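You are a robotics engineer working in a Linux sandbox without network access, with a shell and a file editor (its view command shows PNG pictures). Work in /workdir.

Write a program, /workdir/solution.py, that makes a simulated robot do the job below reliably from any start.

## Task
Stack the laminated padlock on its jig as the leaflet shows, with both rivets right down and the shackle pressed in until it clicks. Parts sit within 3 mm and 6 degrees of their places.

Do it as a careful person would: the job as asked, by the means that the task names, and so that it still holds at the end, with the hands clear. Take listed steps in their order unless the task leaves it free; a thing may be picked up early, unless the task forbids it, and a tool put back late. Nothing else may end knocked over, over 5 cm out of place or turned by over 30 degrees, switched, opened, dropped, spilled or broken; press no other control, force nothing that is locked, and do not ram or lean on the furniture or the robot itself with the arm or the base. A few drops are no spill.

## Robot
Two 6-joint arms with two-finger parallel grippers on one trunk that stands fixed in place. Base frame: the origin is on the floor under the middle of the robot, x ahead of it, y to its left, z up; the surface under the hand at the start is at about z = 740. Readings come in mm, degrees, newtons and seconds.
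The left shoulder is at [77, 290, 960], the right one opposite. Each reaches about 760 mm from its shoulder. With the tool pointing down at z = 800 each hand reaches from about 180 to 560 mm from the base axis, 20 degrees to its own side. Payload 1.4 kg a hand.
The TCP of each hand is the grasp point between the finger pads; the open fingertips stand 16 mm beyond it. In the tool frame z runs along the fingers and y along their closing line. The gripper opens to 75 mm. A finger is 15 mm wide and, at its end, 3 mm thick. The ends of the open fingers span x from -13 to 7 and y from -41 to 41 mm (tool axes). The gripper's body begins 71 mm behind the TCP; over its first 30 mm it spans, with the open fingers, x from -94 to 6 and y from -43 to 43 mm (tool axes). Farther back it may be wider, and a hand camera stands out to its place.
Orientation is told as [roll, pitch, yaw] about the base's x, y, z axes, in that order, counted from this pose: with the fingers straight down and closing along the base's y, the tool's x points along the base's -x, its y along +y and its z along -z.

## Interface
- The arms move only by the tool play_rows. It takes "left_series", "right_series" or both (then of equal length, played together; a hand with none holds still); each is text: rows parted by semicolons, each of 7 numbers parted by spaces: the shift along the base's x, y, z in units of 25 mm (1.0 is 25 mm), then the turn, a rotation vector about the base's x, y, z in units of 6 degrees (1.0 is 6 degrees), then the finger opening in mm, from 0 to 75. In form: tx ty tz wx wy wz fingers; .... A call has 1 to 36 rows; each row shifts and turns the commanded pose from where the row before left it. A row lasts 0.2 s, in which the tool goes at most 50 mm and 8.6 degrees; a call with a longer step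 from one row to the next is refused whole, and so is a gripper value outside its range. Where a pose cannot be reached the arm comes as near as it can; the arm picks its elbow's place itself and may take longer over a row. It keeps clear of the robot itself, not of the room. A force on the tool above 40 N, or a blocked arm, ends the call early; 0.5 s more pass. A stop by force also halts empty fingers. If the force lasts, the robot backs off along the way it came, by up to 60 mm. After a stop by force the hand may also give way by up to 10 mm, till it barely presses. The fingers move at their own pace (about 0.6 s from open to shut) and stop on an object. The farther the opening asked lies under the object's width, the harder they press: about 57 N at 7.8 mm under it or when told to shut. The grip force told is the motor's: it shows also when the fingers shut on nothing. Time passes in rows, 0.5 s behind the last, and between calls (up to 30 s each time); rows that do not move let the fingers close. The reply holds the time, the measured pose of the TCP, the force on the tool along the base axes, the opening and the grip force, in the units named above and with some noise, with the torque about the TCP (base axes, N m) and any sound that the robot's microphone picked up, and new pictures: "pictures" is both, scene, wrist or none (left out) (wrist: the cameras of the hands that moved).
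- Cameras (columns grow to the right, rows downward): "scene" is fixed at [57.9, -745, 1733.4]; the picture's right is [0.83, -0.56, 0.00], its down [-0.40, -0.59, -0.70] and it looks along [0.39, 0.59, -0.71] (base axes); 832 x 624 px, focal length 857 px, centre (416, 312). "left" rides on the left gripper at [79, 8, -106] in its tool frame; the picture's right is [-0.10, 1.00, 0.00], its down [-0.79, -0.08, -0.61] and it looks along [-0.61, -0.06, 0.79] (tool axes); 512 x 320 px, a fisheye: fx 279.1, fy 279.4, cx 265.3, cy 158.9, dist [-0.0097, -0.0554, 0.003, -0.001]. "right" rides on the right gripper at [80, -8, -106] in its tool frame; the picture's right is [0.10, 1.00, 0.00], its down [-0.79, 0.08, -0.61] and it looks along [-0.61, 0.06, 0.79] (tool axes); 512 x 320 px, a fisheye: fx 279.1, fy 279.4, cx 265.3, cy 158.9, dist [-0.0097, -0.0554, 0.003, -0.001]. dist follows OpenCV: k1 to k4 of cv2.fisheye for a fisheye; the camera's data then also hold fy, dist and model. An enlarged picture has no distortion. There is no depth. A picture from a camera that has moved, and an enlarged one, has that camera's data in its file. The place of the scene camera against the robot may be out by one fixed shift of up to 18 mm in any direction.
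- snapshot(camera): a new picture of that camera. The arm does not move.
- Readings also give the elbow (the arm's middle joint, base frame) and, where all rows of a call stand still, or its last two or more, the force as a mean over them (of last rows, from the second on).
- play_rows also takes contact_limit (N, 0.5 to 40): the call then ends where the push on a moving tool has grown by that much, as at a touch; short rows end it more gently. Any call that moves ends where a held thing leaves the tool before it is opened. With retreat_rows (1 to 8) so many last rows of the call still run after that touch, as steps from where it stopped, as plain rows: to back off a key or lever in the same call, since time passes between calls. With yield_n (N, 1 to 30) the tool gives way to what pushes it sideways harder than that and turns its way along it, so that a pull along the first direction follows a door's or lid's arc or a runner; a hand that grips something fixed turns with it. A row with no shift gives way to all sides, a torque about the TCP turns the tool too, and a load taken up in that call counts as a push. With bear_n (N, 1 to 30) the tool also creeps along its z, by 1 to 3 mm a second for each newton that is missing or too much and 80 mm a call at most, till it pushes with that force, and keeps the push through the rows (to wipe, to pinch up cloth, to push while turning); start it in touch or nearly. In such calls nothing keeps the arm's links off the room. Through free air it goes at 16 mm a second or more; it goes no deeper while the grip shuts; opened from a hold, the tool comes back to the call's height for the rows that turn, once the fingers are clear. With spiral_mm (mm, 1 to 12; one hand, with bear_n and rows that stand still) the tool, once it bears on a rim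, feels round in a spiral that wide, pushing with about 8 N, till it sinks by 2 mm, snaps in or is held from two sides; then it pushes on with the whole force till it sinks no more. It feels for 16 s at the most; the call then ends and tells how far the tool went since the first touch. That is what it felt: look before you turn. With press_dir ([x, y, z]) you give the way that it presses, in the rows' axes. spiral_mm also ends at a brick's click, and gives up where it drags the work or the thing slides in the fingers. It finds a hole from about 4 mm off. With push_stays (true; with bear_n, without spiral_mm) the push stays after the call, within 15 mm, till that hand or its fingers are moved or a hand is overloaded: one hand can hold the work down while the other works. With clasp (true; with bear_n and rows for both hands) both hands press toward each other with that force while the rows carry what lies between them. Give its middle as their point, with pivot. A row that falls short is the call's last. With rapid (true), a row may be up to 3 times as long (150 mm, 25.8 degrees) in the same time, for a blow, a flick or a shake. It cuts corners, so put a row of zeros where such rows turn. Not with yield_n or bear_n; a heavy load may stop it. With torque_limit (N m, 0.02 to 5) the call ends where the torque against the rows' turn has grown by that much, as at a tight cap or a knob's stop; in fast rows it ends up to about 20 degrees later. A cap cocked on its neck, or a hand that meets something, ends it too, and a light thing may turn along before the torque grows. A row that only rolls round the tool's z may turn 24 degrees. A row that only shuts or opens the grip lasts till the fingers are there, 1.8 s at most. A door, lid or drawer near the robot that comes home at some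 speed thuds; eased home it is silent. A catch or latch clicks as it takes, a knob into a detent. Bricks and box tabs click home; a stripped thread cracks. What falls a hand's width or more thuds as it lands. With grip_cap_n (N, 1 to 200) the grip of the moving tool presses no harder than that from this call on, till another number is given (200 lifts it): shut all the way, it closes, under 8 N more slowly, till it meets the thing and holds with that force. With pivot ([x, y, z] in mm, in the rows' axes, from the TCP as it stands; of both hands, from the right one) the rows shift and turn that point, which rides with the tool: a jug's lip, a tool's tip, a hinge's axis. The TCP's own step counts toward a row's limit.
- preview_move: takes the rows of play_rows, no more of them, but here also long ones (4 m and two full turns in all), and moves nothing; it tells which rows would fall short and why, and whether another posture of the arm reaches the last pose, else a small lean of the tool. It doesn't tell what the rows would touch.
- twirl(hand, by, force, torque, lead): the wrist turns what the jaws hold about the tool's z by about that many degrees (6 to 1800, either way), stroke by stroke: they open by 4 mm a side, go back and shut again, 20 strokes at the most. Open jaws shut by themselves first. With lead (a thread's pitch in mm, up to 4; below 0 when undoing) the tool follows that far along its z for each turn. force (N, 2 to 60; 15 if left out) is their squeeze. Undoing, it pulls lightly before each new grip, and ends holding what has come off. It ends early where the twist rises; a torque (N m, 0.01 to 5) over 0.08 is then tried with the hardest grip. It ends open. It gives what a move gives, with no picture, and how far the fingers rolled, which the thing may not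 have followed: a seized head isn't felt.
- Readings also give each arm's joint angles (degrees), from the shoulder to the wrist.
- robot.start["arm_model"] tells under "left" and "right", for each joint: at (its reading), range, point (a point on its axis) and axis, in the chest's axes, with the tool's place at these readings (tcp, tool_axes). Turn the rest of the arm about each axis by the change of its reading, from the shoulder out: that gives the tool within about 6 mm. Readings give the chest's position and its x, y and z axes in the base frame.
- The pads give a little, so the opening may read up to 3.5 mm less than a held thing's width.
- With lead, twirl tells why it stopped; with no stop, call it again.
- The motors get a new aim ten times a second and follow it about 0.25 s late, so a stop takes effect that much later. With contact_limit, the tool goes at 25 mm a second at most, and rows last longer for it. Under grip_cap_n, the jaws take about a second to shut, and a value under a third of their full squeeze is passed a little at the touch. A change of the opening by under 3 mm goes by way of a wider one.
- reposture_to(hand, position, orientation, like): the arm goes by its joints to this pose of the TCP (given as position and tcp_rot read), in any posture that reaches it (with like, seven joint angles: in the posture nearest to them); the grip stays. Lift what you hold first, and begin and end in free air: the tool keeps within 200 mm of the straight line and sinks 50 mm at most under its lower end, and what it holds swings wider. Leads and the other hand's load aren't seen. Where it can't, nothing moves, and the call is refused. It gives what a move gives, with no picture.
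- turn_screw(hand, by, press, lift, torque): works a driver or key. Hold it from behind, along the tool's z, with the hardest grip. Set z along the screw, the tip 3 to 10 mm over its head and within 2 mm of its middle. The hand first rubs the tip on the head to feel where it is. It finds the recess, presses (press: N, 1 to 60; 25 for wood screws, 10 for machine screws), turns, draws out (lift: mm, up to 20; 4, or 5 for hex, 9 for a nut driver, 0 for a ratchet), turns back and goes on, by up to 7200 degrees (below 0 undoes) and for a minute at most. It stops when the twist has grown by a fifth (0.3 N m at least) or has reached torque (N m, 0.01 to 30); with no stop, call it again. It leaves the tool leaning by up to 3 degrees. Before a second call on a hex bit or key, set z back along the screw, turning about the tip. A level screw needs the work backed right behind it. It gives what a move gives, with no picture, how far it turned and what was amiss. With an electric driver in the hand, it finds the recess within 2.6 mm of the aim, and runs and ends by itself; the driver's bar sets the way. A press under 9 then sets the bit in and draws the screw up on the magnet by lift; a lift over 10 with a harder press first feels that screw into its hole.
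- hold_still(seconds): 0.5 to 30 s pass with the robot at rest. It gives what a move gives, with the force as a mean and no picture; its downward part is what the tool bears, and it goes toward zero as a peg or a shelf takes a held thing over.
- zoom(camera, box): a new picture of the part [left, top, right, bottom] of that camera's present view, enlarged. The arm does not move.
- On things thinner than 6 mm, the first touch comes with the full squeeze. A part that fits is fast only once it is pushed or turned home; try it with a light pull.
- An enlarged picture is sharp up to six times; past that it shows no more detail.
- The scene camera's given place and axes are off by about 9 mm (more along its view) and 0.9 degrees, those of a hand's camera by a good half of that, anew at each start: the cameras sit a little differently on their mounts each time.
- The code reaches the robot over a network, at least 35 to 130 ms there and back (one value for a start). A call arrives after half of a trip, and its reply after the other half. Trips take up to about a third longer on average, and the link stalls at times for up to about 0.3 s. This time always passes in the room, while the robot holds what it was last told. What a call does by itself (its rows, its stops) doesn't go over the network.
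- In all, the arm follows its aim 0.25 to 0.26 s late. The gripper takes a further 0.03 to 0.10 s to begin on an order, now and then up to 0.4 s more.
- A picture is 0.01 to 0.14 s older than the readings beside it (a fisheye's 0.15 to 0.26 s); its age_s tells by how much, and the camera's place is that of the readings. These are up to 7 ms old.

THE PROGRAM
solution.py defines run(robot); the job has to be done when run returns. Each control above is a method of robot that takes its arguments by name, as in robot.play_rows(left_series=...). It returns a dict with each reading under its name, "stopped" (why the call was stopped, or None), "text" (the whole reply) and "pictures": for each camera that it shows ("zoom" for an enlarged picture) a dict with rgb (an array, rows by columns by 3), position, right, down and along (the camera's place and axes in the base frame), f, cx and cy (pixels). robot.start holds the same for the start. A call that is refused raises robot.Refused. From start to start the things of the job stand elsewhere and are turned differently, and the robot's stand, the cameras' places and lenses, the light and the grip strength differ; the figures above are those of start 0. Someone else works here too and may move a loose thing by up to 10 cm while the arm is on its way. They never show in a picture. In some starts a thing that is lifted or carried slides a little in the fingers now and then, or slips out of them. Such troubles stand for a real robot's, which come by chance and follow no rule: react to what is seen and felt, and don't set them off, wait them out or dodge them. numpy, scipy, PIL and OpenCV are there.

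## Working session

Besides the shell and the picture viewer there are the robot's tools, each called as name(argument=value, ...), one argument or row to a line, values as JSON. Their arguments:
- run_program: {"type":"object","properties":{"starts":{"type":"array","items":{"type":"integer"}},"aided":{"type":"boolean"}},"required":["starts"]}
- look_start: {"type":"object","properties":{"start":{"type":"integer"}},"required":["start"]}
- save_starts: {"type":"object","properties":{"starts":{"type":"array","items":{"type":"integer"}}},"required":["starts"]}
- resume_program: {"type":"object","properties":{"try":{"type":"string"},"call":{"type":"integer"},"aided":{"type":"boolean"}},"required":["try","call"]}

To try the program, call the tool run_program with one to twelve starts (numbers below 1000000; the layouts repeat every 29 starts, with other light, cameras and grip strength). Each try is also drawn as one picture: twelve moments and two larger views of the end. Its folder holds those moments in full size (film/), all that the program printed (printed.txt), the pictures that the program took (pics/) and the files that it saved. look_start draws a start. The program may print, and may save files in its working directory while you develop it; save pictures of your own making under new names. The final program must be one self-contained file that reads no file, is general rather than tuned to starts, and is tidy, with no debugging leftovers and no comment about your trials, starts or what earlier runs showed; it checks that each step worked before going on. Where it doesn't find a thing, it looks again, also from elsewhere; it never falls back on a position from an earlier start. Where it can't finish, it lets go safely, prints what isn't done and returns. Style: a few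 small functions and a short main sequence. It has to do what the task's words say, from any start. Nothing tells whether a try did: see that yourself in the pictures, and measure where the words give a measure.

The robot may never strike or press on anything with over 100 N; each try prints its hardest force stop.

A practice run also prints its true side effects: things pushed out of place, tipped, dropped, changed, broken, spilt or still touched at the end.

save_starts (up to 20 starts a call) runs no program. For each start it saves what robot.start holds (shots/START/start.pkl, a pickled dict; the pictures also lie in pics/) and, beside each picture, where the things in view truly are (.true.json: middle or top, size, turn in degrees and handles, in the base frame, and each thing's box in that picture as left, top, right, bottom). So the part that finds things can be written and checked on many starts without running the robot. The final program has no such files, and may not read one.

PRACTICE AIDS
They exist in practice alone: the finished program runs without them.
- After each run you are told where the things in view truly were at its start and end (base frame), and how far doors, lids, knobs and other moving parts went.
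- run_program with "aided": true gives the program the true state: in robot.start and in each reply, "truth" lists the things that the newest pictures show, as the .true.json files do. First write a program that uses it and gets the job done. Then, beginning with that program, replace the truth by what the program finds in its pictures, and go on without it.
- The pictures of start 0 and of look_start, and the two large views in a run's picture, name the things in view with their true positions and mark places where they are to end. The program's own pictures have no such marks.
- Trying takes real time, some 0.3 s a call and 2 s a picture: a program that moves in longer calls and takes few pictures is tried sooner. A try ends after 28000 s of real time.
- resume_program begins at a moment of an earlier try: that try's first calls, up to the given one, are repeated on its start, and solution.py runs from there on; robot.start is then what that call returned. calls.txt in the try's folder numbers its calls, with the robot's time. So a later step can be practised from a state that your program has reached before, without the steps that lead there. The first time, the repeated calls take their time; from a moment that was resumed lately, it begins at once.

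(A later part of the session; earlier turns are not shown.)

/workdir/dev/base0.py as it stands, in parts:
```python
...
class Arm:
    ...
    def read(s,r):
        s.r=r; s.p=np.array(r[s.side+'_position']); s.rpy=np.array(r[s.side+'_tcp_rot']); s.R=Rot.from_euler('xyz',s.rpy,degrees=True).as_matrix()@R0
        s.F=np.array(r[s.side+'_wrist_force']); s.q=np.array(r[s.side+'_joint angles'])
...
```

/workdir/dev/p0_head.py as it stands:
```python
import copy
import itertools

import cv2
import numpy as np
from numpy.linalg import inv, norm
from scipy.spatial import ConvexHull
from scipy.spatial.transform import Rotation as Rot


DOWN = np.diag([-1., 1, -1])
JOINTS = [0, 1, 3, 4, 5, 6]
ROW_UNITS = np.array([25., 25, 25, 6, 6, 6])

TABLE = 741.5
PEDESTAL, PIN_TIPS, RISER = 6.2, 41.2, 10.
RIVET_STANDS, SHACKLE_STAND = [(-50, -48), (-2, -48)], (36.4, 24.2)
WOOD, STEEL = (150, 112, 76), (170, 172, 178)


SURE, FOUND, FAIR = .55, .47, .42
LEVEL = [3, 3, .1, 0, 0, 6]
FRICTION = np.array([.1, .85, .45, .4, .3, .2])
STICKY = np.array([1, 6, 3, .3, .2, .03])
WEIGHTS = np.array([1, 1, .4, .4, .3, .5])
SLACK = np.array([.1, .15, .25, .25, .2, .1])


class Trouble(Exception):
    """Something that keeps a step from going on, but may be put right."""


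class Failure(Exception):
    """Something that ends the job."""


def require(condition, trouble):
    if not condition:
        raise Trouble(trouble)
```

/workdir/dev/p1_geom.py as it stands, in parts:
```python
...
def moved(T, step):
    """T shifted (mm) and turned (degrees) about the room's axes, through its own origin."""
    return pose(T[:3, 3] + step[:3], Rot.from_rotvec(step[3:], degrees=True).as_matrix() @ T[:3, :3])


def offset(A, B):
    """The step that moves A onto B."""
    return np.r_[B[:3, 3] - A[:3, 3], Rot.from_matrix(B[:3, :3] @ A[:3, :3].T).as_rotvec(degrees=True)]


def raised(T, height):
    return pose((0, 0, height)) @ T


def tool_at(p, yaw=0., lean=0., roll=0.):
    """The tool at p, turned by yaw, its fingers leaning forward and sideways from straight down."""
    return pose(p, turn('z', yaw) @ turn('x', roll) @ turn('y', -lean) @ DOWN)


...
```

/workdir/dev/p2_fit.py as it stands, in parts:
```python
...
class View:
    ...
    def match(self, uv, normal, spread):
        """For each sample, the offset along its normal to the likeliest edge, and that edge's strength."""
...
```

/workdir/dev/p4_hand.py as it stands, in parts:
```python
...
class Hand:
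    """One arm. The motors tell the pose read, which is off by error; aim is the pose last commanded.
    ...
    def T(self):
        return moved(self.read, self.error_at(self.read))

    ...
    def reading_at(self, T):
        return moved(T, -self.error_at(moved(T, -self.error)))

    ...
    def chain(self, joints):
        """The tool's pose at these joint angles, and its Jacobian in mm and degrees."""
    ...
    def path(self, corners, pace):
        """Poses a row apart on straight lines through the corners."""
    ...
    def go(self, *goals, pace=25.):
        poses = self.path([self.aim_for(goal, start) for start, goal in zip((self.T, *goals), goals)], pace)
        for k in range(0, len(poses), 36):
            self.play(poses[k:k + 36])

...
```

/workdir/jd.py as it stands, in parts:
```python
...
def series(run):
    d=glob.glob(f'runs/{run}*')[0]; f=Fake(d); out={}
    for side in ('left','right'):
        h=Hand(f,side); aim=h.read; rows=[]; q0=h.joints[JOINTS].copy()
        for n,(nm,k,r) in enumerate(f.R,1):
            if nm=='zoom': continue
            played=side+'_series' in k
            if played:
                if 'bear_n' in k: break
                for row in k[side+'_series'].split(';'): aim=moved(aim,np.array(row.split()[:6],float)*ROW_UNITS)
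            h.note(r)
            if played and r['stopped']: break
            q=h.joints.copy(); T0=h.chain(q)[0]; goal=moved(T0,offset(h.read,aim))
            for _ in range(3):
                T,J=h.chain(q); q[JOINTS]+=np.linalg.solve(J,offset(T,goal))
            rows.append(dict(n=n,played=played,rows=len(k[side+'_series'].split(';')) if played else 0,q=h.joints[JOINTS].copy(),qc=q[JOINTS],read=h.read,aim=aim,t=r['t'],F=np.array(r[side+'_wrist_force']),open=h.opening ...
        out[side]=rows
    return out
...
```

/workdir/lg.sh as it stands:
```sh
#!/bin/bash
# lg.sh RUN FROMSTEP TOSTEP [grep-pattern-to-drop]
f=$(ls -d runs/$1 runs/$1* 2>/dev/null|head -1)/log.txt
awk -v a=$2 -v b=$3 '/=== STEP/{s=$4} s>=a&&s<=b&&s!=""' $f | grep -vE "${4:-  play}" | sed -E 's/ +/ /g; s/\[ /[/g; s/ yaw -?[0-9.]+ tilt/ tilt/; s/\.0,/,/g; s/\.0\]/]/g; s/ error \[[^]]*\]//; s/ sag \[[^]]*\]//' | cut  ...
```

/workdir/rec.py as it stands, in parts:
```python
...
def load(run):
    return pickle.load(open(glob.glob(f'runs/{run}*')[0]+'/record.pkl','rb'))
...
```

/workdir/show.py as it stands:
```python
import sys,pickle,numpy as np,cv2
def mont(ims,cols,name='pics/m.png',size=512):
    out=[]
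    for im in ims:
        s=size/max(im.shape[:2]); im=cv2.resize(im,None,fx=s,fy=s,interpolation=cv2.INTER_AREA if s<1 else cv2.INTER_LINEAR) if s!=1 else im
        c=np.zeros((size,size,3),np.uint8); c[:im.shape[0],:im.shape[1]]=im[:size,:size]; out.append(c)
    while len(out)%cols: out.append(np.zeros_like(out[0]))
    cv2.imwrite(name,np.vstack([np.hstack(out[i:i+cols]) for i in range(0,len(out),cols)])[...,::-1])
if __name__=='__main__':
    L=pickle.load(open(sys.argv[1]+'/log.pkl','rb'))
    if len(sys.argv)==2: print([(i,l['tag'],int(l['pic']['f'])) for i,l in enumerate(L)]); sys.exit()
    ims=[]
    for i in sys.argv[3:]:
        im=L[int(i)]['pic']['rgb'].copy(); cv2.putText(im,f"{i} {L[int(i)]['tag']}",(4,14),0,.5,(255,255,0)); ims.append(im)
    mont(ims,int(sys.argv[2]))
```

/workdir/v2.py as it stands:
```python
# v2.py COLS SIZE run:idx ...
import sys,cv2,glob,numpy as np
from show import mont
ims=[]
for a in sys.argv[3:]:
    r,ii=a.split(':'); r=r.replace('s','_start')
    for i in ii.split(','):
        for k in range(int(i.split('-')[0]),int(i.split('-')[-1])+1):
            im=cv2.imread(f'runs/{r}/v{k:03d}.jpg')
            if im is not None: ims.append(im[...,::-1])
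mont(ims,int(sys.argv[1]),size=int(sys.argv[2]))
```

```bash
cd /workdir && python - <<'E'
import pickle,numpy as np,re
for run,ii in (('023_start3',(360,361)),('023_start1',(593,))):
  R,_=pickle.load(open(f'runs/{run}/record.pkl','rb'))
  for i in ii:
    r=R[i][2]; print([ (k,str(v)[:700]) for k,v in r.items() if not re.match('(left|right)_(pos|tcp|wri|mom|ope|gri|joi|elb)|chest|text|truth',k)])
E
cat > jd4.py <<'E'
__name__='x'; exec(open('jd.py').read()); np.set_printoptions(precision=2,sign=' ',floatmode='fixed',suppress=True)
import glob,os
for run in sorted(os.path.basename(d) for d in glob.glob('runs/022*'))[::2]:
  SS=series(run+'')
  for side in ('left','right'):
    S=SS[side]
    P=[(p,r) for p,r in zip(S,S[1:]) if r['played'] and abs(r['F'][2])<2.5]
    if len(P)<30: continue
    A,b,jj=[],[],[]
    for p,r in P:
        dq=r['q']-p['q']; lag=r['qc']-r['q']; Ji=inv(r['J'])
        for j in range(6):
            if .3<abs(dq[j]): A.append(np.r_[Ji[j],np.eye(6)[j],np.eye(6)[j]*np.sign(dq[j])]); b.append(lag[j]); jj.append(j)
    A,b,jj=np.array(A),np.array(b),np.array(jj); w=np.ones(len(b))
    for _ in range(8):
        x=np.linalg.solve(A.T*w@A+np.diag([.002]*3+[.1]*3+[3]*6+[.01]*6),A.T@(w*b)); e=b-A@x; w=1/(1+(e/.3)**2)
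    print(run[2:].replace('_start',':').ljust(5),side[0],'c',x[:6],'sag',x[7:10],'fric',x[12:],'mad',np.array([1.48*np.median(abs(e[jj==j])) for j in (1,2,3)]))
E
sed -i "s#d=glob.glob(f'runs/{run}\*')\[0\]#d=f'runs/{run}'#" jd.py; python jd4.py
```

```text
[('stopped', 'None'), ('t', '452.4'), ('left hand out of reach, approached as far as the arm can', "row 2 (row 2: the arm can't take that pose from this posture; short by 13.0 mm and 0.0 degrees)"), ("left joints allow a turn about the tool's z of", '[0.0, -90.0]')]
[('stopped', 'None'), ('t', '453.9'), ("left joints allow a turn about the tool's z of", '[20.0, -80.0]')]
[('stopped', 'None'), ('t', '821.6'), ('right hand out of reach, approached as far as the arm can', 'row 5 (row 5: joint 6 at its end (1 is at the shoulder); short by 5.0 mm and 3.0 degrees)'), ("right joints allow a turn about the tool's z of", '[0.0, -20.0]')]
2:0   l c [ 0.27  1.09 -2.18  0.14  0.03  0.01] sag [-0.03  0.01  0.00] fric [ 0.12  0.41  0.09  0.22  0.24  0.11] mad [ 0.31  0.53  0.34]
2:0   r c [-0.81  1.65 -0.72 -0.11  0.12  0.13] sag [ 0.11  0.06 -0.01] fric [ 0.10  0.37  0.13  0.20  0.23  0.22] mad [ 0.42  0.52  0.47]
2:13  l c [ 0.32  0.21 -0.62 -0.10  0.04  0.29] sag [ 0.04  0.03  0.04] fric [ 0.17  0.38  0.17  0.14  0.28  0.23] mad [ 0.39  0.59  0.48]
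2:13  r c [ 1.10 -0.78 -2.28  0.35 -0.03 -0.01] sag [-0.07  0.03 -0.04] fric [ 0.11  0.71  0.17  0.20  0.24  0.10] mad [ 0.44  0.45  0.40]
2:23  l c [ 0.53 -0.97 -1.55 -0.07 -0.19 -0.08] sag [ 0.04 -0.00  0.01] fric [ 0.15  0.50  0.17  0.18  0.27  0.20] mad [ 0.23  0.24  0.28]
2:23  r c [-0.96  0.64 -2.93  0.09 -0.10  0.07] sag [ 0.17 -0.16  0.02] fric [ 0.11  0.48  0.03  0.15  0.19  0.13] mad [ 0.45  0.37  0.49]
2:26  l c [ 0.79 -0.03 -1.65 -0.15  0.11 -0.08] sag [ 0.02  0.02 -0.02] fric [ 0.14  0.55  0.19  0.20  0.29  0.16] mad [ 0.26  0.40  0.36]
2:26  r c [ 2.47  1.26  0.28  0.15 -0.23  0.07] sag [ 0.02  0.13 -0.01] fric [ 0.14  0.40  0.20  0.06  0.22  0.21] mad [ 0.37  0.52  0.35]
2:28  l c [ 2.57 -1.11 -1.48 -0.25  0.22  0.30] sag [-0.03 -0.10  0.16] fric [ 0.15  0.44  0.29  0.20  0.25  0.22] mad [ 0.44  0.62  0.46]
2:28  r c [ 1.94 -0.79 -2.31  0.14  0.10 -0.11] sag [-0.06  0.01 -0.00] fric [ 0.12  0.51  0.20  0.22  0.21  0.25] mad [ 0.28  0.39  0.27]
2:5   l c [-1.04  0.27 -3.65 -0.12 -0.03  0.11] sag [-0.02 -0.11 -0.07] fric [ 0.06  0.65  0.03  0.18  0.23  0.13] mad [ 0.34  0.48  0.50]
2:5   r c [-2.90 -0.03 -3.68 -0.15  0.23 -0.14] sag [ 0.23 -0.19 -0.01] fric [ 0.06  0.44  0.19  0.14  0.25  0.15] mad [ 0.19  0.37  0.34]
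```

```bash
cd /workdir && F='  play| settle| locate|overlook|feed|sightings|scrutinise| refit| at \['; ./lg.sh 023_start11 3 3 "$F" | sed -n '5,12p'; ./lg.sh 023_start11 5 5 "$F" | sed -n '5,16p';  ./lg.sh 023_start11 7 7 "$F" | head -24; ./lg.sh 023_start1 3 3 "$F" | sed -n '5,11p'; ./lg.sh 023_start3 1 1 "$F" | sed -n '5,12p'
```

```text
[345] TROUBLE dropped on purpose
[352] PIC 111 core plate 0.63 [509.35 111.29 762.91] tilt 23 TRUE [514, 106, 763] tilt 22 z [747, 778]
[353] PIC 112 core plate 0.17 [528.34 125.06 750.40] tilt 0 TRUE [514, 106, 763] tilt 22 z [747, 778]
[354] PIC 113 core plate 0.67 [509.40 111.22 762.86] tilt 23 TRUE [514, 106, 763] tilt 22 z [747, 778]
[354] plan core plate left rough cost 22.0 own lean 10 tool [25.00 -0.57 -94.82] open 44.0 foot 2.6
[381] gripped 7.9 [-2.17 -1.72 1.21 -0.26 0.40 0.34]
[381] TROUBLE the core plate was not gripped
[388] PIC 120 core plate 0.58 [492.05 113.30 758.72] tilt 31 TRUE [496, 108, 758] tilt 27 z [748, 768]
[558] TROUBLE dropped on purpose
[565] PIC 159 latch plate 0.63 [540.02 38.03 756.66] tilt 17 TRUE [544, 33, 757] tilt 18 z [748, 766]
[566] PIC 160 latch plate 0.11 [529.03 65.92 765.40] tilt 0 TRUE [544, 33, 757] tilt 18 z [748, 766]
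[567] PIC 161 latch plate 0.12 [520.04 37.02 744.00] tilt 0 TRUE [544, 33, 757] tilt 18 z [748, 766]
[567] plan latch plate left direct cost 6.3 own lean 42 tool [25.00 -3.47 -39.00] open 70.0 foot -1.6
[580] TROUBLE the latch plate is not seen where it was
[587] PIC 167 latch plate 0.64 [542.28 37.94 756.20] tilt 17 TRUE [547, 33, 756] tilt 17 z [748, 765]
[588] PIC 168 latch plate 0.11 [571.02 40.44 750.40] tilt 0 TRUE [547, 33, 756] tilt 17 z [748, 765]
[589] PIC 169 latch plate 0.11 [523.09 33.50 750.40] tilt 0 TRUE [547, 33, 756] tilt 17 z [748, 765]
[589] plan latch plate left direct cost 6.0 own lean 42 tool [25.00 -3.03 -35.64] open 70.0 foot -1.6
[602] TROUBLE the latch plate is not seen where it was
[609] PIC 175 latch plate 0.64 [543.64 37.90 756.16] tilt 17 TRUE [548, 32, 756] tilt 16 z [748, 765]
[763] === STEP 7 cpu 353 t 986.9 1123.9
[763] plan shackle plate left direct cost 1.5 own lean 35 tool [35.00 -0.00 -0.85] open 75.0 foot -1.0
[767] TROUBLE the shackle plate is not seen where it was
[774] PIC 222 shackle plate 0.72 [493.09 87.81 755.88] tilt 18 TRUE [498, 82, 755] tilt 18 z [748, 763]
[774] plan shackle plate right direct cost 3.7 own lean 22 tool [40.00 -1.77 -6.79] open 75.0 foot -0.6
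[802] gripped 63.1 [-2.42 0.85 -0.18 4.97 7.68 -2.62]
[803] TROUBLE the right arm was stopped (None)
[837] seated True [-2.30 1.27 4.32 0.28 1.61 -0.42]
[839] seated False [-0.26 1.11 1.40 -0.69 -1.53 -1.02]
[839] TROUBLE the shackle plate is not right down
[847] PIC 238 shackle plate 0.52 [502.30 -40.22 783.79] tilt 1 TRUE [506, -47, 783] tilt 0 z [781, 786]
[848] PIC 239 shackle plate 0.47 [501.15 -40.13 784.93] tilt 1 TRUE [506, -47, 783] tilt 0 z [781, 786]
[849] PIC 240 shackle plate 0.24 [454.17 72.15 769.35] tilt 39 TRUE [506, -47, 783] tilt 0 z [781, 786]
[849] plan shackle plate left direct cost 1.6 own lean 35 tool [35.00 -0.11 -0.97] open 75.0 foot -1.0
[876] gripped 63.1 [0.24 -1.03 -3.42 -1.52 3.07 0.79]
[938] seated True [-0.74 0.56 -0.01 -0.07 -0.22 0.01]
[938] END cpu 392
[251] TROUBLE dropped on purpose
[258] PIC 96 core plate 0.43 [668.74 63.32 744.02] tilt 0 TRUE [588, 75, 760] tilt 0 z [758, 763]
[259] PIC 97 core plate 0.35 [662.19 -25.62 744.01] tilt 0 TRUE [588, 75, 760] tilt 0 z [758, 763]
[260] PIC 98 core plate 0.64 [478.14 1.91 750.20] tilt 22 TRUE [478, 27, 750] tilt 22 z [742, 759]
[260] plan core plate left direct cost 25.5 own lean 27 tool [5.00 0.02 -90.80] open 75.0 foot -2.8
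[273] TROUBLE the core plate is not seen where it was
[280] PIC 104 core plate 0.63 [479.72 0.48 751.58] tilt 28 TRUE [479, 27, 750] tilt 29 z [740, 760]
[128] TROUBLE dropped on purpose
[135] PIC 56 core plate 0.70 [445.71 34.96 757.51] tilt 24 TRUE [449, 39, 757] tilt 156 z [742, 773]
[135] plan core plate left rough cost 37.7 own lean 34 tool [15.00 -0.49 -58.69] open 44.0 foot 0.8
[161] gripped 6.8 [-2.23 2.20 -1.51 0.99 0.87 -0.08]
[161] TROUBLE the core plate was not gripped
[168] PIC 63 core plate 0.77 [433.89 29.08 750.40] tilt 0 TRUE [436, 34, 750] tilt 180 z [748, 753]
[168] plan core plate left direct cost 4.3 own lean 40 tool [40.00 -0.00 33.23] open 75.0 foot 0.5
[184] gripped 63.1 [0.08 0.04 0.58 -0.20 1.36 0.48]
```

```bash
cd /workdir && awk -F'[][]' '$2>=832 && $2<=839' runs/023_start11/log.txt | sed -E 's/ +/ /g' | cut -c1-150; python v2.py 4 480 023s11:234-236,238
```

```text
[832] play r 2 read-aim [-0.91 1.17 15.82 1.04 0.08 -0.68] F [-3.20 -2.30 0.00] open 63.0 
[832] release at [-0.79 -0.25 1.92 0.47 0.33 -0.62]
[833] play r 4 read-aim [-0.35 0.34 1.13 0.03 0.21 -0.12] F [ 0.60 0.40 -1.30] open 63.0 
[834] play r 3 read-aim [-0.25 0.54 1.33 0.13 0.21 -0.39] F [ 1.10 0.20 -1.50] open 73.2 
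[835] play r 6 read-aim [ 2.12 1.83 3.75 0.65 -0.42 -0.25] F [5.10 3.50 0.60] open 73.2 
[836] play r 7 read-aim [ 6.29 3.29 14.96 1.52 -1.28 -0.42] F [1.30 1.30 1.20] open 73.2 
[837] locate 0.56 doubt 3.5 [-0.75 1.17 1.26 -0.34 -0.36 -0.09] twist -0.017
[837] refit shackle plate 0.43 [ 0.76 0.46 1.49 0.09 -0.13 -0.14] 0.70 [-2.30 1.27 4.32 0.28 1.61 -0.42]
[837] PIC 235 shackle plate at [-2.30 1.27 35.52 0.28 1.61 -0.42] TRUE [506.0, -47.0, 783.0] yaw -91.0 tilt 0 z [781.0, 786.0]
[837] seated True [-2.30 1.27 4.32 0.28 1.61 -0.42]
[838] play r 9 read-aim [ 7.57 6.16 21.55 2.12 -1.45 -0.15] F [0.00 0.50 1.10] open 73.2 
[839] locate 0.49 doubt 3.7 [-5.08 2.31 2.44 -0.94 -0.61 -0.63] twist -0.017
[839] refit shackle plate 0.29 [ 0.43 0.42 1.11 0.05 -0.07 -0.26] 0.40 [-0.26 1.11 1.40 -0.69 -1.53 -1.02]
[839] PIC 236 shackle plate at [-0.26 1.11 32.60 -0.69 -1.53 -1.02] TRUE [506.0, -47.0, 783.0] yaw -91.0 tilt 0 z [781.0, 786.0]
[839] seated False [-0.26 1.11 1.40 -0.69 -1.53 -1.02]
[839] TROUBLE the shackle plate is not right down
```

View /workdir/pics/m.png

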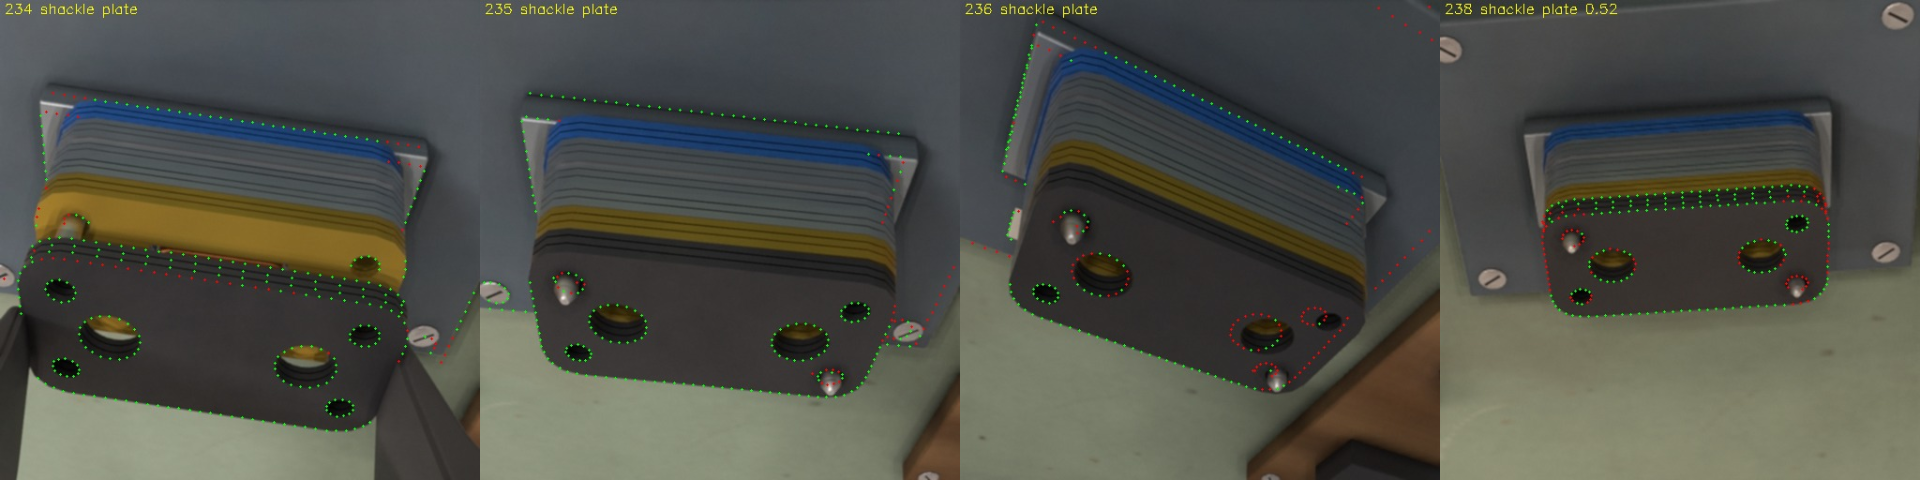

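```bash
cd /workdir && cat > dev/e9.py <<'E'
import pickle
def log(*a): pass
def sound(r): return ''
class B(Hand):
    G1,G2,F0,EX=.2,.25,.8,2.5
    def setup(s): s.drift=np.zeros(6); s.friction=s.F0*FRICTION
    def aim_for(self, goal, start):
        J = self.chain(self.joints)[1]
        return moved(self.reading_at(goal), self.drift + J @ (self.friction * np.tanh(np.linalg.solve(J, offset(start, goal)) / SLACK)))
    def settle(self, goal, within, rounds=5):
        for k in range(rounds):
            if self.miss(goal) < within: break
            J, miss = self.chain(self.joints)[1], offset(self.T, goal) * WEIGHTS
            A = J * WEIGHTS[:, None]
            sticky = STICKY / (1 + norm(miss) ** 2 / 4) * (norm(offset(self.T, goal)[3:]) < self.EX)
            way = np.linalg.solve(A.T @ A + np.diag(sticky), A.T @ miss)
            wanted = moved(self.T, J @ way)
            self.go(wanted, pace=12.)
            short = offset(self.T, wanted)
            self.drift = np.clip(self.drift + self.G1 * short, -12, 12)
            self.friction = np.clip(self.friction + self.G2 * np.linalg.solve(J, short) * np.tanh(way / SLACK), FRICTION / 3, 1.1*FRICTION)
class C(B): G1,G2=.2,0
class D(B): G1,G2,F0=.35,0,.55
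class E(B): G1,G2,F0,EX=.12,.12,.8,3.5
def run(robot):
    out={}
    for side in ('left','right'):
        h=Hand(robot,side); n=[0]; real=h.play; zs=[]
        def play(p): real(p); n[0]+=1; zs.append(h.T[2,3])
        h.play=play
        for cls in (Hand,B,C,D,E):
            h.__class__=cls; h.sag=np.zeros(6)
            if cls is not Hand: h.setup()
            rng=np.random.default_rng(1); res=[]
            for k in range(9):
                x,y=((590,70),(462,166),(526,70),(590,166),(506,-47))[k%5] if side=='left' else ((476,-255),(562,-184),(520,-190),(506,-47),(574,-247))[k%5]
                g=tool_at((x,y,835),rng.normal()*3,35 if x>570 else 25)
                h.sag/=2; h.go(raised(g,70),raised(g,35)); n[0]=0; zs.clear()
                for height,within in ((12,2.),(0,.7),(0,.7),(0,.7)):
                    g=moved(g,rng.normal(size=6)*.25)
                    if h.miss(g)<1: break
                    h.settle(raised(g,height),within)
                res.append([n[0],h.miss(g),norm(offset(h.T,g)[3:]),g[2,3]-min(zs)])
            out[side,cls.__name__]=np.array(res)
        h.__class__=Hand; h.go(tool_at((350,310*h.sign,920),0,15))
    pickle.dump(out,open('out.pkl','wb'))
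E
cat dev/p0_head.py dev/p1_geom.py dev/p2_fit.py dev/p3_shapes.py dev/p4_hand.py dev/e9.py > solution.py; python -m py_compile solution.py
```

```text
(no output)
```

run_program(
  starts=[3,28,13,5],
  aided=true,
)

```text
start 3: the program crashed; ended at 52 s after 44 calls; force stops 0; side effects: none; picture: runs/024_start3/film.png
truly, at the start (base frame, mm): keyhole plate middle [462.0, 70.0, 760.0], turned -90.0 degrees; core plate middle [462.0, 166.0, 760.0], turned -90.0 degrees; core plate middle [590.0, 70.0, 760.0], turned -90.0 degrees; core plate middle [523.0, 172.0, 760.0], turned -91.0 degrees; latch plate middle [590.0, 172.0, 760.0], turned -89.0 degrees; shackle plate middle [526.0, 70.0, 760.0], turned -90.0 degrees; lock cylinder middle [495.0, -168.0, 758.0], turned -80.0 degrees; locking bar middle [497.0, -213.0, 750.0], turned -100.0 degrees; rivet middle [476.0, -255.0, 765.0], turned -90.0 degrees; rivet middle [524.0, -255.0, 765.0], turned -90.0 degrees; shackle middle [562.0, -184.0, 780.0], turned -90.0 degrees; lock case middle [458.0, -384.0, 761.0], turned -86.0 degrees; dead bolt middle [536.0, -374.0, 757.0], turned -90.0 degrees; bolt keep middle [536.0, -458.0, 758.0], turned -90.0 degrees; cover plate middle [608.0, -384.0, 759.0], turned -90.0 degrees
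truly, at the end (base frame, mm): keyhole plate middle [462.0, 70.0, 760.0], turned -90.0 degrees; core plate middle [462.0, 166.0, 760.0], turned -90.0 degrees; core plate middle [590.0, 70.0, 760.0], turned -90.0 degrees; core plate middle [523.0, 172.0, 760.0], turned -91.0 degrees; latch plate middle [590.0, 172.0, 760.0], turned -89.0 degrees; shackle plate middle [526.0, 70.0, 760.0], turned -90.0 degrees; lock cylinder middle [495.0, -168.0, 758.0], turned -80.0 degrees; locking bar middle [497.0, -213.0, 750.0], turned -100.0 degrees; rivet middle [476.0, -255.0, 765.0], turned -90.0 degrees; rivet middle [524.0, -255.0, 765.0], turned -90.0 degrees; shackle middle [562.0, -184.0, 780.0], turned -90.0 degrees; padlock leaflet middle [767.0, 25.0, 873.0], turned -85.0 degrees; lock case middle [458.0, -384.0, 761.0], turned -86.0 degrees; dead bolt middle [536.0, -374.0, 757.0], turned -90.0 degrees; cover plate middle [608.0, -384.0, 759.0], turned -90.0 degrees; bolt keep middle [536.0, -458.0, 758.0], turned -90.0 degrees
Traceback (most recent call last):
  File "solution.py", line 768, in run
    h.sag/=2; h.go(raised(g,70),raised(g,35)); n[0]=0; zs.clear()
              ~~~~^^^^^^^^^^^^^^^^^^^^^^^^^^^
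  File "solution.py", line 662, in go
    self.play(poses[k:k + 36])
    ~~~~~~~~~^^^^^^^^^^^^^^^^^
  File "solution.py", line 759, in play
    def play(p): real(p); n[0]+=1; zs.append(h.T[2,3])
                 ~~~~^^^
  File "solution.py", line 642, in play
    raise Trouble(f"the {self.side} arm was stopped ({self.reply['stopped']})")
<run_path>.Trouble: the left arm was stopped (None)

start 28: the program crashed; ended at 60 s after 52 calls; force stops 0; side effects: none; picture: runs/024_start28/film.png
truly, at the start (base frame, mm): keyhole plate middle [462.0, 68.0, 760.0], turned -91.0 degrees; core plate middle [462.0, 166.0, 760.0], turned -90.0 degrees; core plate middle [590.0, 70.0, 760.0], turned -90.0 degrees; core plate middle [526.0, 166.0, 760.0], turned -90.0 degrees; latch plate middle [589.0, 166.0, 760.0], turned -90.0 degrees; shackle plate middle [526.0, 70.0, 760.0], turned -90.0 degrees; lock cylinder middle [523.0, -178.0, 758.0], turned -71.0 degrees; locking bar middle [488.0, -174.0, 750.0], turned -88.0 degrees; rivet middle [476.0, -255.0, 765.0], turned -90.0 degrees; rivet middle [524.0, -255.0, 765.0], turned -90.0 degrees; shackle middle [562.0, -184.0, 780.0], turned -90.0 degrees; lock case middle [458.0, -384.0, 761.0], turned -86.0 degrees; dead bolt middle [536.0, -374.0, 757.0], turned -90.0 degrees
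truly, at the end (base frame, mm): keyhole plate middle [462.0, 68.0, 760.0], turned -91.0 degrees; core plate middle [462.0, 166.0, 760.0], turned -90.0 degrees; core plate middle [590.0, 70.0, 760.0], turned -90.0 degrees; core plate middle [526.0, 166.0, 760.0], turned -90.0 degrees; latch plate middle [589.0, 166.0, 760.0], turned -90.0 degrees; shackle plate middle [526.0, 70.0, 760.0], turned -90.0 degrees; lock cylinder middle [523.0, -178.0, 758.0], turned -71.0 degrees; locking bar middle [488.0, -174.0, 750.0], turned -88.0 degrees; rivet middle [476.0, -255.0, 765.0], turned -90.0 degrees; rivet middle [524.0, -255.0, 765.0], turned -90.0 degrees; shackle middle [562.0, -184.0, 780.0], turned -90.0 degrees; padlock leaflet middle [784.0, 0.0, 873.0], turned -96.0 degrees; lock case middle [458.0, -384.0, 761.0], turned -86.0 degrees; cover plate middle [608.0, -384.0, 759.0], turned -90.0 degrees; dead bolt middle [536.0, -374.0, 757.0], turned -90.0 degrees
Traceback (most recent call last):
  File "solution.py", line 768, in run
    h.sag/=2; h.go(raised(g,70),raised(g,35)); n[0]=0; zs.clear()
              ~~~~^^^^^^^^^^^^^^^^^^^^^^^^^^^
  File "solution.py", line 662, in go
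    self.play(poses[k:k + 36])
    ~~~~~~~~~^^^^^^^^^^^^^^^^^
  File "solution.py", line 759, in play
    def play(p): real(p); n[0]+=1; zs.append(h.T[2,3])
                 ~~~~^^^
  File "solution.py", line 642, in play
    raise Trouble(f"the {self.side} arm was stopped ({self.reply['stopped']})")
<run_path>.Trouble: the left arm was stopped (None)

start 13: the program crashed; ended at 30 s after 21 calls; force stops 0; side effects: none; picture: runs/024_start13/film.png
truly, at the start (base frame, mm): keyhole plate middle [465.0, 83.0, 760.0], turned -91.0 degrees; core plate middle [462.0, 166.0, 760.0], turned -90.0 degrees; core plate middle [587.0, 72.0, 760.0], turned -89.0 degrees; core plate middle [525.0, 160.0, 760.0], turned -93.0 degrees; latch plate middle [590.0, 166.0, 760.0], turned -90.0 degrees; shackle plate middle [526.0, 70.0, 760.0], turned -90.0 degrees; lock cylinder middle [491.0, -164.0, 758.0], turned -68.0 degrees; locking bar middle [514.0, -217.0, 750.0], turned -93.0 degrees; rivet middle [476.0, -255.0, 765.0], turned -90.0 degrees; rivet middle [524.0, -255.0, 765.0], turned -90.0 degrees; shackle middle [562.0, -184.0, 780.0], turned -90.0 degrees; lock case middle [458.0, -384.0, 761.0], turned -86.0 degrees; dead bolt middle [536.0, -374.0, 757.0], turned -90.0 degrees; cover plate middle [608.0, -384.0, 759.0], turned -90.0 degrees; bolt keep middle [536.0, -458.0, 758.0], turned -90.0 degrees
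truly, at the end (base frame, mm): keyhole plate middle [465.0, 83.0, 760.0], turned -91.0 degrees; core plate middle [462.0, 166.0, 760.0], turned -90.0 degrees; core plate middle [587.0, 72.0, 760.0], turned -89.0 degrees; core plate middle [525.0, 160.0, 760.0], turned -93.0 degrees; latch plate middle [590.0, 166.0, 760.0], turned -90.0 degrees; shackle plate middle [526.0, 70.0, 760.0], turned -90.0 degrees; lock cylinder middle [491.0, -164.0, 758.0], turned -68.0 degrees; locking bar middle [514.0, -217.0, 750.0], turned -93.0 degrees; rivet middle [476.0, -255.0, 765.0], turned -90.0 degrees; rivet middle [524.0, -255.0, 765.0], turned -90.0 degrees; shackle middle [562.0, -184.0, 780.0], turned -90.0 degrees; padlock leaflet middle [757.0, -81.0, 873.0], turned -97.0 degrees; lock case middle [458.0, -384.0, 761.0], turned -86.0 degrees; cover plate middle [608.0, -384.0, 759.0], turned -90.0 degrees; dead bolt middle [536.0, -374.0, 757.0], turned -90.0 degrees; bolt keep middle [536.0, -458.0, 758.0], turned -90.0 degrees
Traceback (most recent call last):
  File "solution.py", line 768, in run
    h.sag/=2; h.go(raised(g,70),raised(g,35)); n[0]=0; zs.clear()
              ~~~~^^^^^^^^^^^^^^^^^^^^^^^^^^^
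  File "solution.py", line 662, in go
    self.play(poses[k:k + 36])
    ~~~~~~~~~^^^^^^^^^^^^^^^^^
  File "solution.py", line 759, in play
    def play(p): real(p); n[0]+=1; zs.append(h.T[2,3])
                 ~~~~^^^
  File "solution.py", line 642, in play
    raise Trouble(f"the {self.side} arm was stopped ({self.reply['stopped']})")
<run_path>.Trouble: the left arm was stopped (None)

start 5: the program crashed; ended at 32 s after 23 calls; force stops 0; side effects: none; picture: runs/024_start5/film.png
truly, at the start (base frame, mm): keyhole plate middle [462.0, 70.0, 760.0], turned -90.0 degrees; core plate middle [461.0, 156.0, 760.0], turned -87.0 degrees; core plate middle [590.0, 70.0, 760.0], turned -90.0 degrees; core plate middle [526.0, 166.0, 760.0], turned -90.0 degrees; latch plate middle [590.0, 166.0, 760.0], turned -90.0 degrees; shackle plate middle [528.0, 66.0, 760.0], turned -94.0 degrees; lock cylinder middle [488.0, -161.0, 758.0], turned -97.0 degrees; locking bar middle [513.0, -203.0, 750.0], turned -61.0 degrees; rivet middle [476.0, -255.0, 765.0], turned -90.0 degrees; rivet middle [524.0, -255.0, 765.0], turned -90.0 degrees; shackle middle [562.0, -184.0, 780.0], turned -90.0 degrees; lock case middle [458.0, -384.0, 761.0], turned -86.0 degrees; dead bolt middle [536.0, -374.0, 757.0], turned -90.0 degrees
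truly, at the end (base frame, mm): keyhole plate middle [462.0, 70.0, 760.0], turned -90.0 degrees; core plate middle [461.0, 156.0, 760.0], turned -87.0 degrees; core plate middle [590.0, 70.0, 760.0], turned -90.0 degrees; core plate middle [526.0, 166.0, 760.0], turned -90.0 degrees; latch plate middle [590.0, 166.0, 760.0], turned -90.0 degrees; shackle plate middle [528.0, 66.0, 760.0], turned -94.0 degrees; lock cylinder middle [488.0, -161.0, 758.0], turned -97.0 degrees; locking bar middle [513.0, -203.0, 750.0], turned -61.0 degrees; rivet middle [476.0, -255.0, 765.0], turned -90.0 degrees; rivet middle [524.0, -255.0, 765.0], turned -90.0 degrees; shackle middle [562.0, -184.0, 780.0], turned -90.0 degrees; padlock leaflet middle [830.0, -58.0, 873.0], turned -91.0 degrees; lock case middle [458.0, -384.0, 761.0], turned -86.0 degrees; cover plate middle [608.0, -384.0, 759.0], turned -90.0 degrees; dead bolt middle [536.0, -374.0, 757.0], turned -90.0 degrees
Traceback (most recent call last):
  File "solution.py", line 768, in run
    h.sag/=2; h.go(raised(g,70),raised(g,35)); n[0]=0; zs.clear()
              ~~~~^^^^^^^^^^^^^^^^^^^^^^^^^^^
  File "solution.py", line 662, in go
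    self.play(poses[k:k + 36])
    ~~~~~~~~~^^^^^^^^^^^^^^^^^
  File "solution.py", line 759, in play
    def play(p): real(p); n[0]+=1; zs.append(h.T[2,3])
                 ~~~~^^^
  File "solution.py", line 642, in play
    raise Trouble(f"the {self.side} arm was stopped ({self.reply['stopped']})")
<run_path>.Trouble: the left arm was stopped (None)
```

```bash
cd /workdir && sed -i 's/(562,-184),(520,-190),(506,-47),(574,-247)/(570,-120),(490,-170),(506,-47),(574,-257)/; s/tool_at((x,y,835),rng.normal()\*3,35 if x>570 else 25)/tool_at((x-8*(x>565),y,800 if x>565 else 822),rng.normal()*3,36 if x>565 else 28)/; s/h.go(raised(g,70),raised(g,35))/h.go(pose([470,h.T[1,3],860],h.T[:3,:3]),pose([470,y,860],g[:3,:3]),raised(g,30))/' dev/e9.py; cat dev/p0_head.py dev/p1_geom.py dev/p2_fit.py dev/p3_shapes.py dev/p4_hand.py dev/e9.py > solution.py; python -m py_compile solution.py
```

```text
(no output)
```

run_program(
  starts=[3,28,13],
  aided=true,
)

```text
start 3: the program ran to its end; ended at 915 s after 724 calls; force stops 0; side effects: none; picture: runs/025_start3/film.png
truly, at the start (base frame, mm): keyhole plate middle [462.0, 70.0, 760.0], turned -90.0 degrees; core plate middle [462.0, 166.0, 760.0], turned -90.0 degrees; core plate middle [590.0, 70.0, 760.0], turned -90.0 degrees; core plate middle [523.0, 172.0, 760.0], turned -91.0 degrees; latch plate middle [590.0, 172.0, 760.0], turned -89.0 degrees; shackle plate middle [526.0, 70.0, 760.0], turned -90.0 degrees; lock cylinder middle [495.0, -168.0, 758.0], turned -80.0 degrees; locking bar middle [497.0, -213.0, 750.0], turned -100.0 degrees; rivet middle [476.0, -255.0, 765.0], turned -90.0 degrees; rivet middle [524.0, -255.0, 765.0], turned -90.0 degrees; shackle middle [562.0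, -184.0, 780.0], turned -90.0 degrees; lock case middle [458.0, -384.0, 761.0], turned -86.0 degrees; dead bolt middle [536.0, -374.0, 757.0], turned -90.0 degrees; bolt keep middle [536.0, -458.0, 758.0], turned -90.0 degrees; cover plate middle [608.0, -384.0, 759.0], turned -90.0 degrees
truly, at the end (base frame, mm): keyhole plate middle [462.0, 70.0, 760.0], turned -90.0 degrees; core plate middle [462.0, 166.0, 760.0], turned -90.0 degrees; core plate middle [590.0, 70.0, 760.0], turned -90.0 degrees; core plate middle [523.0, 172.0, 760.0], turned -91.0 degrees; latch plate middle [590.0, 172.0, 760.0], turned -89.0 degrees; shackle plate middle [526.0, 70.0, 760.0], turned -90.0 degrees; lock cylinder middle [495.0, -168.0, 758.0], turned -80.0 degrees; locking bar middle [497.0, -213.0, 750.0], turned -100.0 degrees; rivet middle [476.0, -255.0, 765.0], turned -90.0 degrees; rivet middle [524.0, -255.0, 765.0], turned -90.0 degrees; shackle middle [562.0, -184.0, 780.0], turned -90.0 degrees; lock case middle [458.0, -384.0, 761.0], turned -86.0 degrees; dead bolt middle [536.0, -374.0, 757.0], turned -90.0 degrees; bolt keep middle [536.0, -458.0, 758.0], turned -90.0 degrees; cover plate middle [608.0, -384.0, 759.0], turned -90.0 degrees

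start 28: the program crashed; ended at 102 s after 68 calls; force stops 0; side effects: none; picture: runs/025_start28/film.png
truly, at the start (base frame, mm): keyhole plate middle [462.0, 68.0, 760.0], turned -91.0 degrees; core plate middle [462.0, 166.0, 760.0], turned -90.0 degrees; core plate middle [590.0, 70.0, 760.0], turned -90.0 degrees; core plate middle [526.0, 166.0, 760.0], turned -90.0 degrees; latch plate middle [589.0, 166.0, 760.0], turned -90.0 degrees; shackle plate middle [526.0, 70.0, 760.0], turned -90.0 degrees; lock cylinder middle [523.0, -178.0, 758.0], turned -71.0 degrees; locking bar middle [488.0, -174.0, 750.0], turned -88.0 degrees; rivet middle [476.0, -255.0, 765.0], turned -90.0 degrees; rivet middle [524.0, -255.0, 765.0], turned -90.0 degrees; shackle middle [562.0, -184.0, 780.0], turned -90.0 degrees; lock case middle [458.0, -384.0, 761.0], turned -86.0 degrees; dead bolt middle [536.0, -374.0, 757.0], turned -90.0 degrees
truly, at the end (base frame, mm): keyhole plate middle [462.0, 68.0, 760.0], turned -91.0 degrees; core plate middle [462.0, 166.0, 760.0], turned -90.0 degrees; core plate middle [590.0, 70.0, 760.0], turned -90.0 degrees; core plate middle [526.0, 166.0, 760.0], turned -90.0 degrees; latch plate middle [589.0, 166.0, 760.0], turned -90.0 degrees; shackle plate middle [526.0, 70.0, 760.0], turned -90.0 degrees; lock cylinder middle [523.0, -178.0, 758.0], turned -71.0 degrees; locking bar middle [488.0, -174.0, 750.0], turned -88.0 degrees; rivet middle [476.0, -255.0, 765.0], turned -90.0 degrees; rivet middle [524.0, -255.0, 765.0], turned -90.0 degrees; shackle middle [562.0, -184.0, 780.0], turned -90.0 degrees; padlock leaflet middle [784.0, 0.0, 873.0], turned -96.0 degrees; lock case middle [458.0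, -384.0, 761.0], turned -86.0 degrees; dead bolt middle [536.0, -374.0, 757.0], turned -90.0 degrees; cover plate middle [608.0, -384.0, 759.0], turned -90.0 degrees; bolt keep middle [536.0, -458.0, 758.0], turned -90.0 degrees
Traceback (most recent call last):
  File "solution.py", line 772, in run
    h.settle(raised(g,height),within)
    ~~~~~~~~^^^^^^^^^^^^^^^^^^^^^^^^^
  File "solution.py", line 748, in settle
    self.go(wanted, pace=12.)
    ~~~~~~~^^^^^^^^^^^^^^^^^^
  File "solution.py", line 662, in go
    self.play(poses[k:k + 36])
    ~~~~~~~~~^^^^^^^^^^^^^^^^^
  File "solution.py", line 759, in play
    def play(p): real(p); n[0]+=1; zs.append(h.T[2,3])
                 ~~~~^^^
  File "solution.py", line 642, in play
    raise Trouble(f"the {self.side} arm was stopped ({self.reply['stopped']})")
<run_path>.Trouble: the left arm was stopped (None)

start 13: the program ran to its end; ended at 1066 s after 863 calls; force stops 0; side effects: none; picture: runs/025_start13/film.png
truly, at the start (base frame, mm): keyhole plate middle [465.0, 83.0, 760.0], turned -91.0 degrees; core plate middle [462.0, 166.0, 760.0], turned -90.0 degrees; core plate middle [587.0, 72.0, 760.0], turned -89.0 degrees; core plate middle [525.0, 160.0, 760.0], turned -93.0 degrees; latch plate middle [590.0, 166.0, 760.0], turned -90.0 degrees; shackle plate middle [526.0, 70.0, 760.0], turned -90.0 degrees; lock cylinder middle [491.0, -164.0, 758.0], turned -68.0 degrees; locking bar middle [514.0, -217.0, 750.0], turned -93.0 degrees; rivet middle [476.0, -255.0, 765.0], turned -90.0 degrees; rivet middle [524.0, -255.0, 765.0], turned -90.0 degrees; shackle middle [562.0, -184.0, 780.0], turned -90.0 degrees; lock case middle [458.0, -384.0, 761.0], turned -86.0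 degrees; dead bolt middle [536.0, -374.0, 757.0], turned -90.0 degrees; cover plate middle [608.0, -384.0, 759.0], turned -90.0 degrees; bolt keep middle [536.0, -458.0, 758.0], turned -90.0 degrees
truly, at the end (base frame, mm): keyhole plate middle [465.0, 83.0, 760.0], turned -91.0 degrees; core plate middle [462.0, 166.0, 760.0], turned -90.0 degrees; core plate middle [587.0, 72.0, 760.0], turned -89.0 degrees; core plate middle [525.0, 160.0, 760.0], turned -93.0 degrees; latch plate middle [590.0, 166.0, 760.0], turned -90.0 degrees; shackle plate middle [526.0, 70.0, 760.0], turned -90.0 degrees; lock cylinder middle [491.0, -164.0, 758.0], turned -68.0 degrees; locking bar middle [514.0, -217.0, 750.0], turned -93.0 degrees; rivet middle [476.0, -255.0, 765.0], turned -90.0 degrees; rivet middle [524.0, -255.0, 765.0], turned -90.0 degrees; shackle middle [562.0, -184.0, 780.0], turned -89.0 degrees; lock case middle [458.0, -384.0, 761.0], turned -86.0 degrees; dead bolt middle [536.0, -374.0, 757.0], turned -90.0 degrees; bolt keep middle [536.0, -458.0, 758.0], turned -90.0 degrees; cover plate middle [608.0, -384.0, 759.0], turned -90.0 degrees
```

```bash
cd /workdir; python - <<'E'
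import pickle,numpy as np
np.set_printoptions(precision=1,suppress=True,linewidth=200)
for s in (3,13):
    o=pickle.load(open(f'runs/025_start{s}/out.pkl','rb'))
    for k,v in o.items(): print(s,k[0][0],k[1][0],'calls %.1f'%v[:,0].mean(),'miss %.2f max %.1f'%(v[:,1].mean(),v[:,1].max()),'rot %.1f max %.1f'%(v[:,2].mean(),v[:,2].max()),'under %.1f max %.1f'%(v[:,3].mean(),v[:,3].max()))
E
tail -8 runs/025_start28/calls.txt | cut -c1-200
```

```text
3 l H calls 7.1 miss 0.81 max 2.1 rot 0.8 max 2.1 under 0.4 max 3.5
3 l B calls 5.2 miss 0.64 max 0.9 rot 0.8 max 1.5 under -0.0 max 2.0
3 l C calls 8.3 miss 0.58 max 0.9 rot 0.9 max 1.5 under 0.8 max 4.1
3 l D calls 4.0 miss 0.69 max 1.0 rot 0.9 max 2.0 under -0.0 max 1.5
3 l E calls 5.4 miss 0.77 max 1.0 rot 0.7 max 1.1 under 0.2 max 3.0
3 r H calls 5.8 miss 0.72 max 1.6 rot 0.8 max 1.7 under 0.0 max 1.6
3 r B calls 7.7 miss 0.87 max 2.3 rot 0.6 max 1.0 under 0.5 max 3.4
3 r C calls 8.3 miss 0.89 max 2.3 rot 0.8 max 1.3 under 0.6 max 2.3
3 r D calls 8.2 miss 0.91 max 2.2 rot 0.8 max 1.8 under -0.4 max 0.6
3 r E calls 10.1 miss 1.03 max 2.3 rot 1.4 max 3.1 under 0.4 max 3.8
13 l H calls 10.9 miss 0.87 max 1.6 rot 0.6 max 1.0 under 0.8 max 2.5
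13 l B calls 5.9 miss 0.58 max 0.9 rot 0.9 max 2.6 under 0.5 max 2.0
13 l C calls 5.9 miss 0.65 max 1.0 rot 0.9 max 1.4 under 0.6 max 2.7
13 l D calls 4.8 miss 0.72 max 1.0 rot 1.0 max 1.7 under 0.2 max 0.8
13 l E calls 7.7 miss 0.74 max 0.9 rot 0.8 max 2.1 under 0.5 max 2.0
13 r H calls 8.4 miss 1.34 max 4.2 rot 0.9 max 2.2 under 0.1 max 3.0
13 r B calls 11.3 miss 1.31 max 3.8 rot 0.7 max 1.4 under 1.2 max 5.3
13 r C calls 11.0 miss 1.22 max 3.4 rot 0.7 max 1.5 under 0.3 max 3.0
13 r D calls 8.1 miss 1.15 max 3.6 rot 1.0 max 1.9 under -0.3 max 0.6
13 r E calls 11.7 miss 1.36 max 3.3 rot 1.2 max 3.1 under 0.9 max 5.8
61 90.3 s play_rows
62 93.5 s play_rows
63 94.6 s play_rows
64 95.5 s play_rows
65 96.7 s play_rows
66 97.7 s play_rows
67 101.4 s play_rows
68 102.2 s play_rows
```

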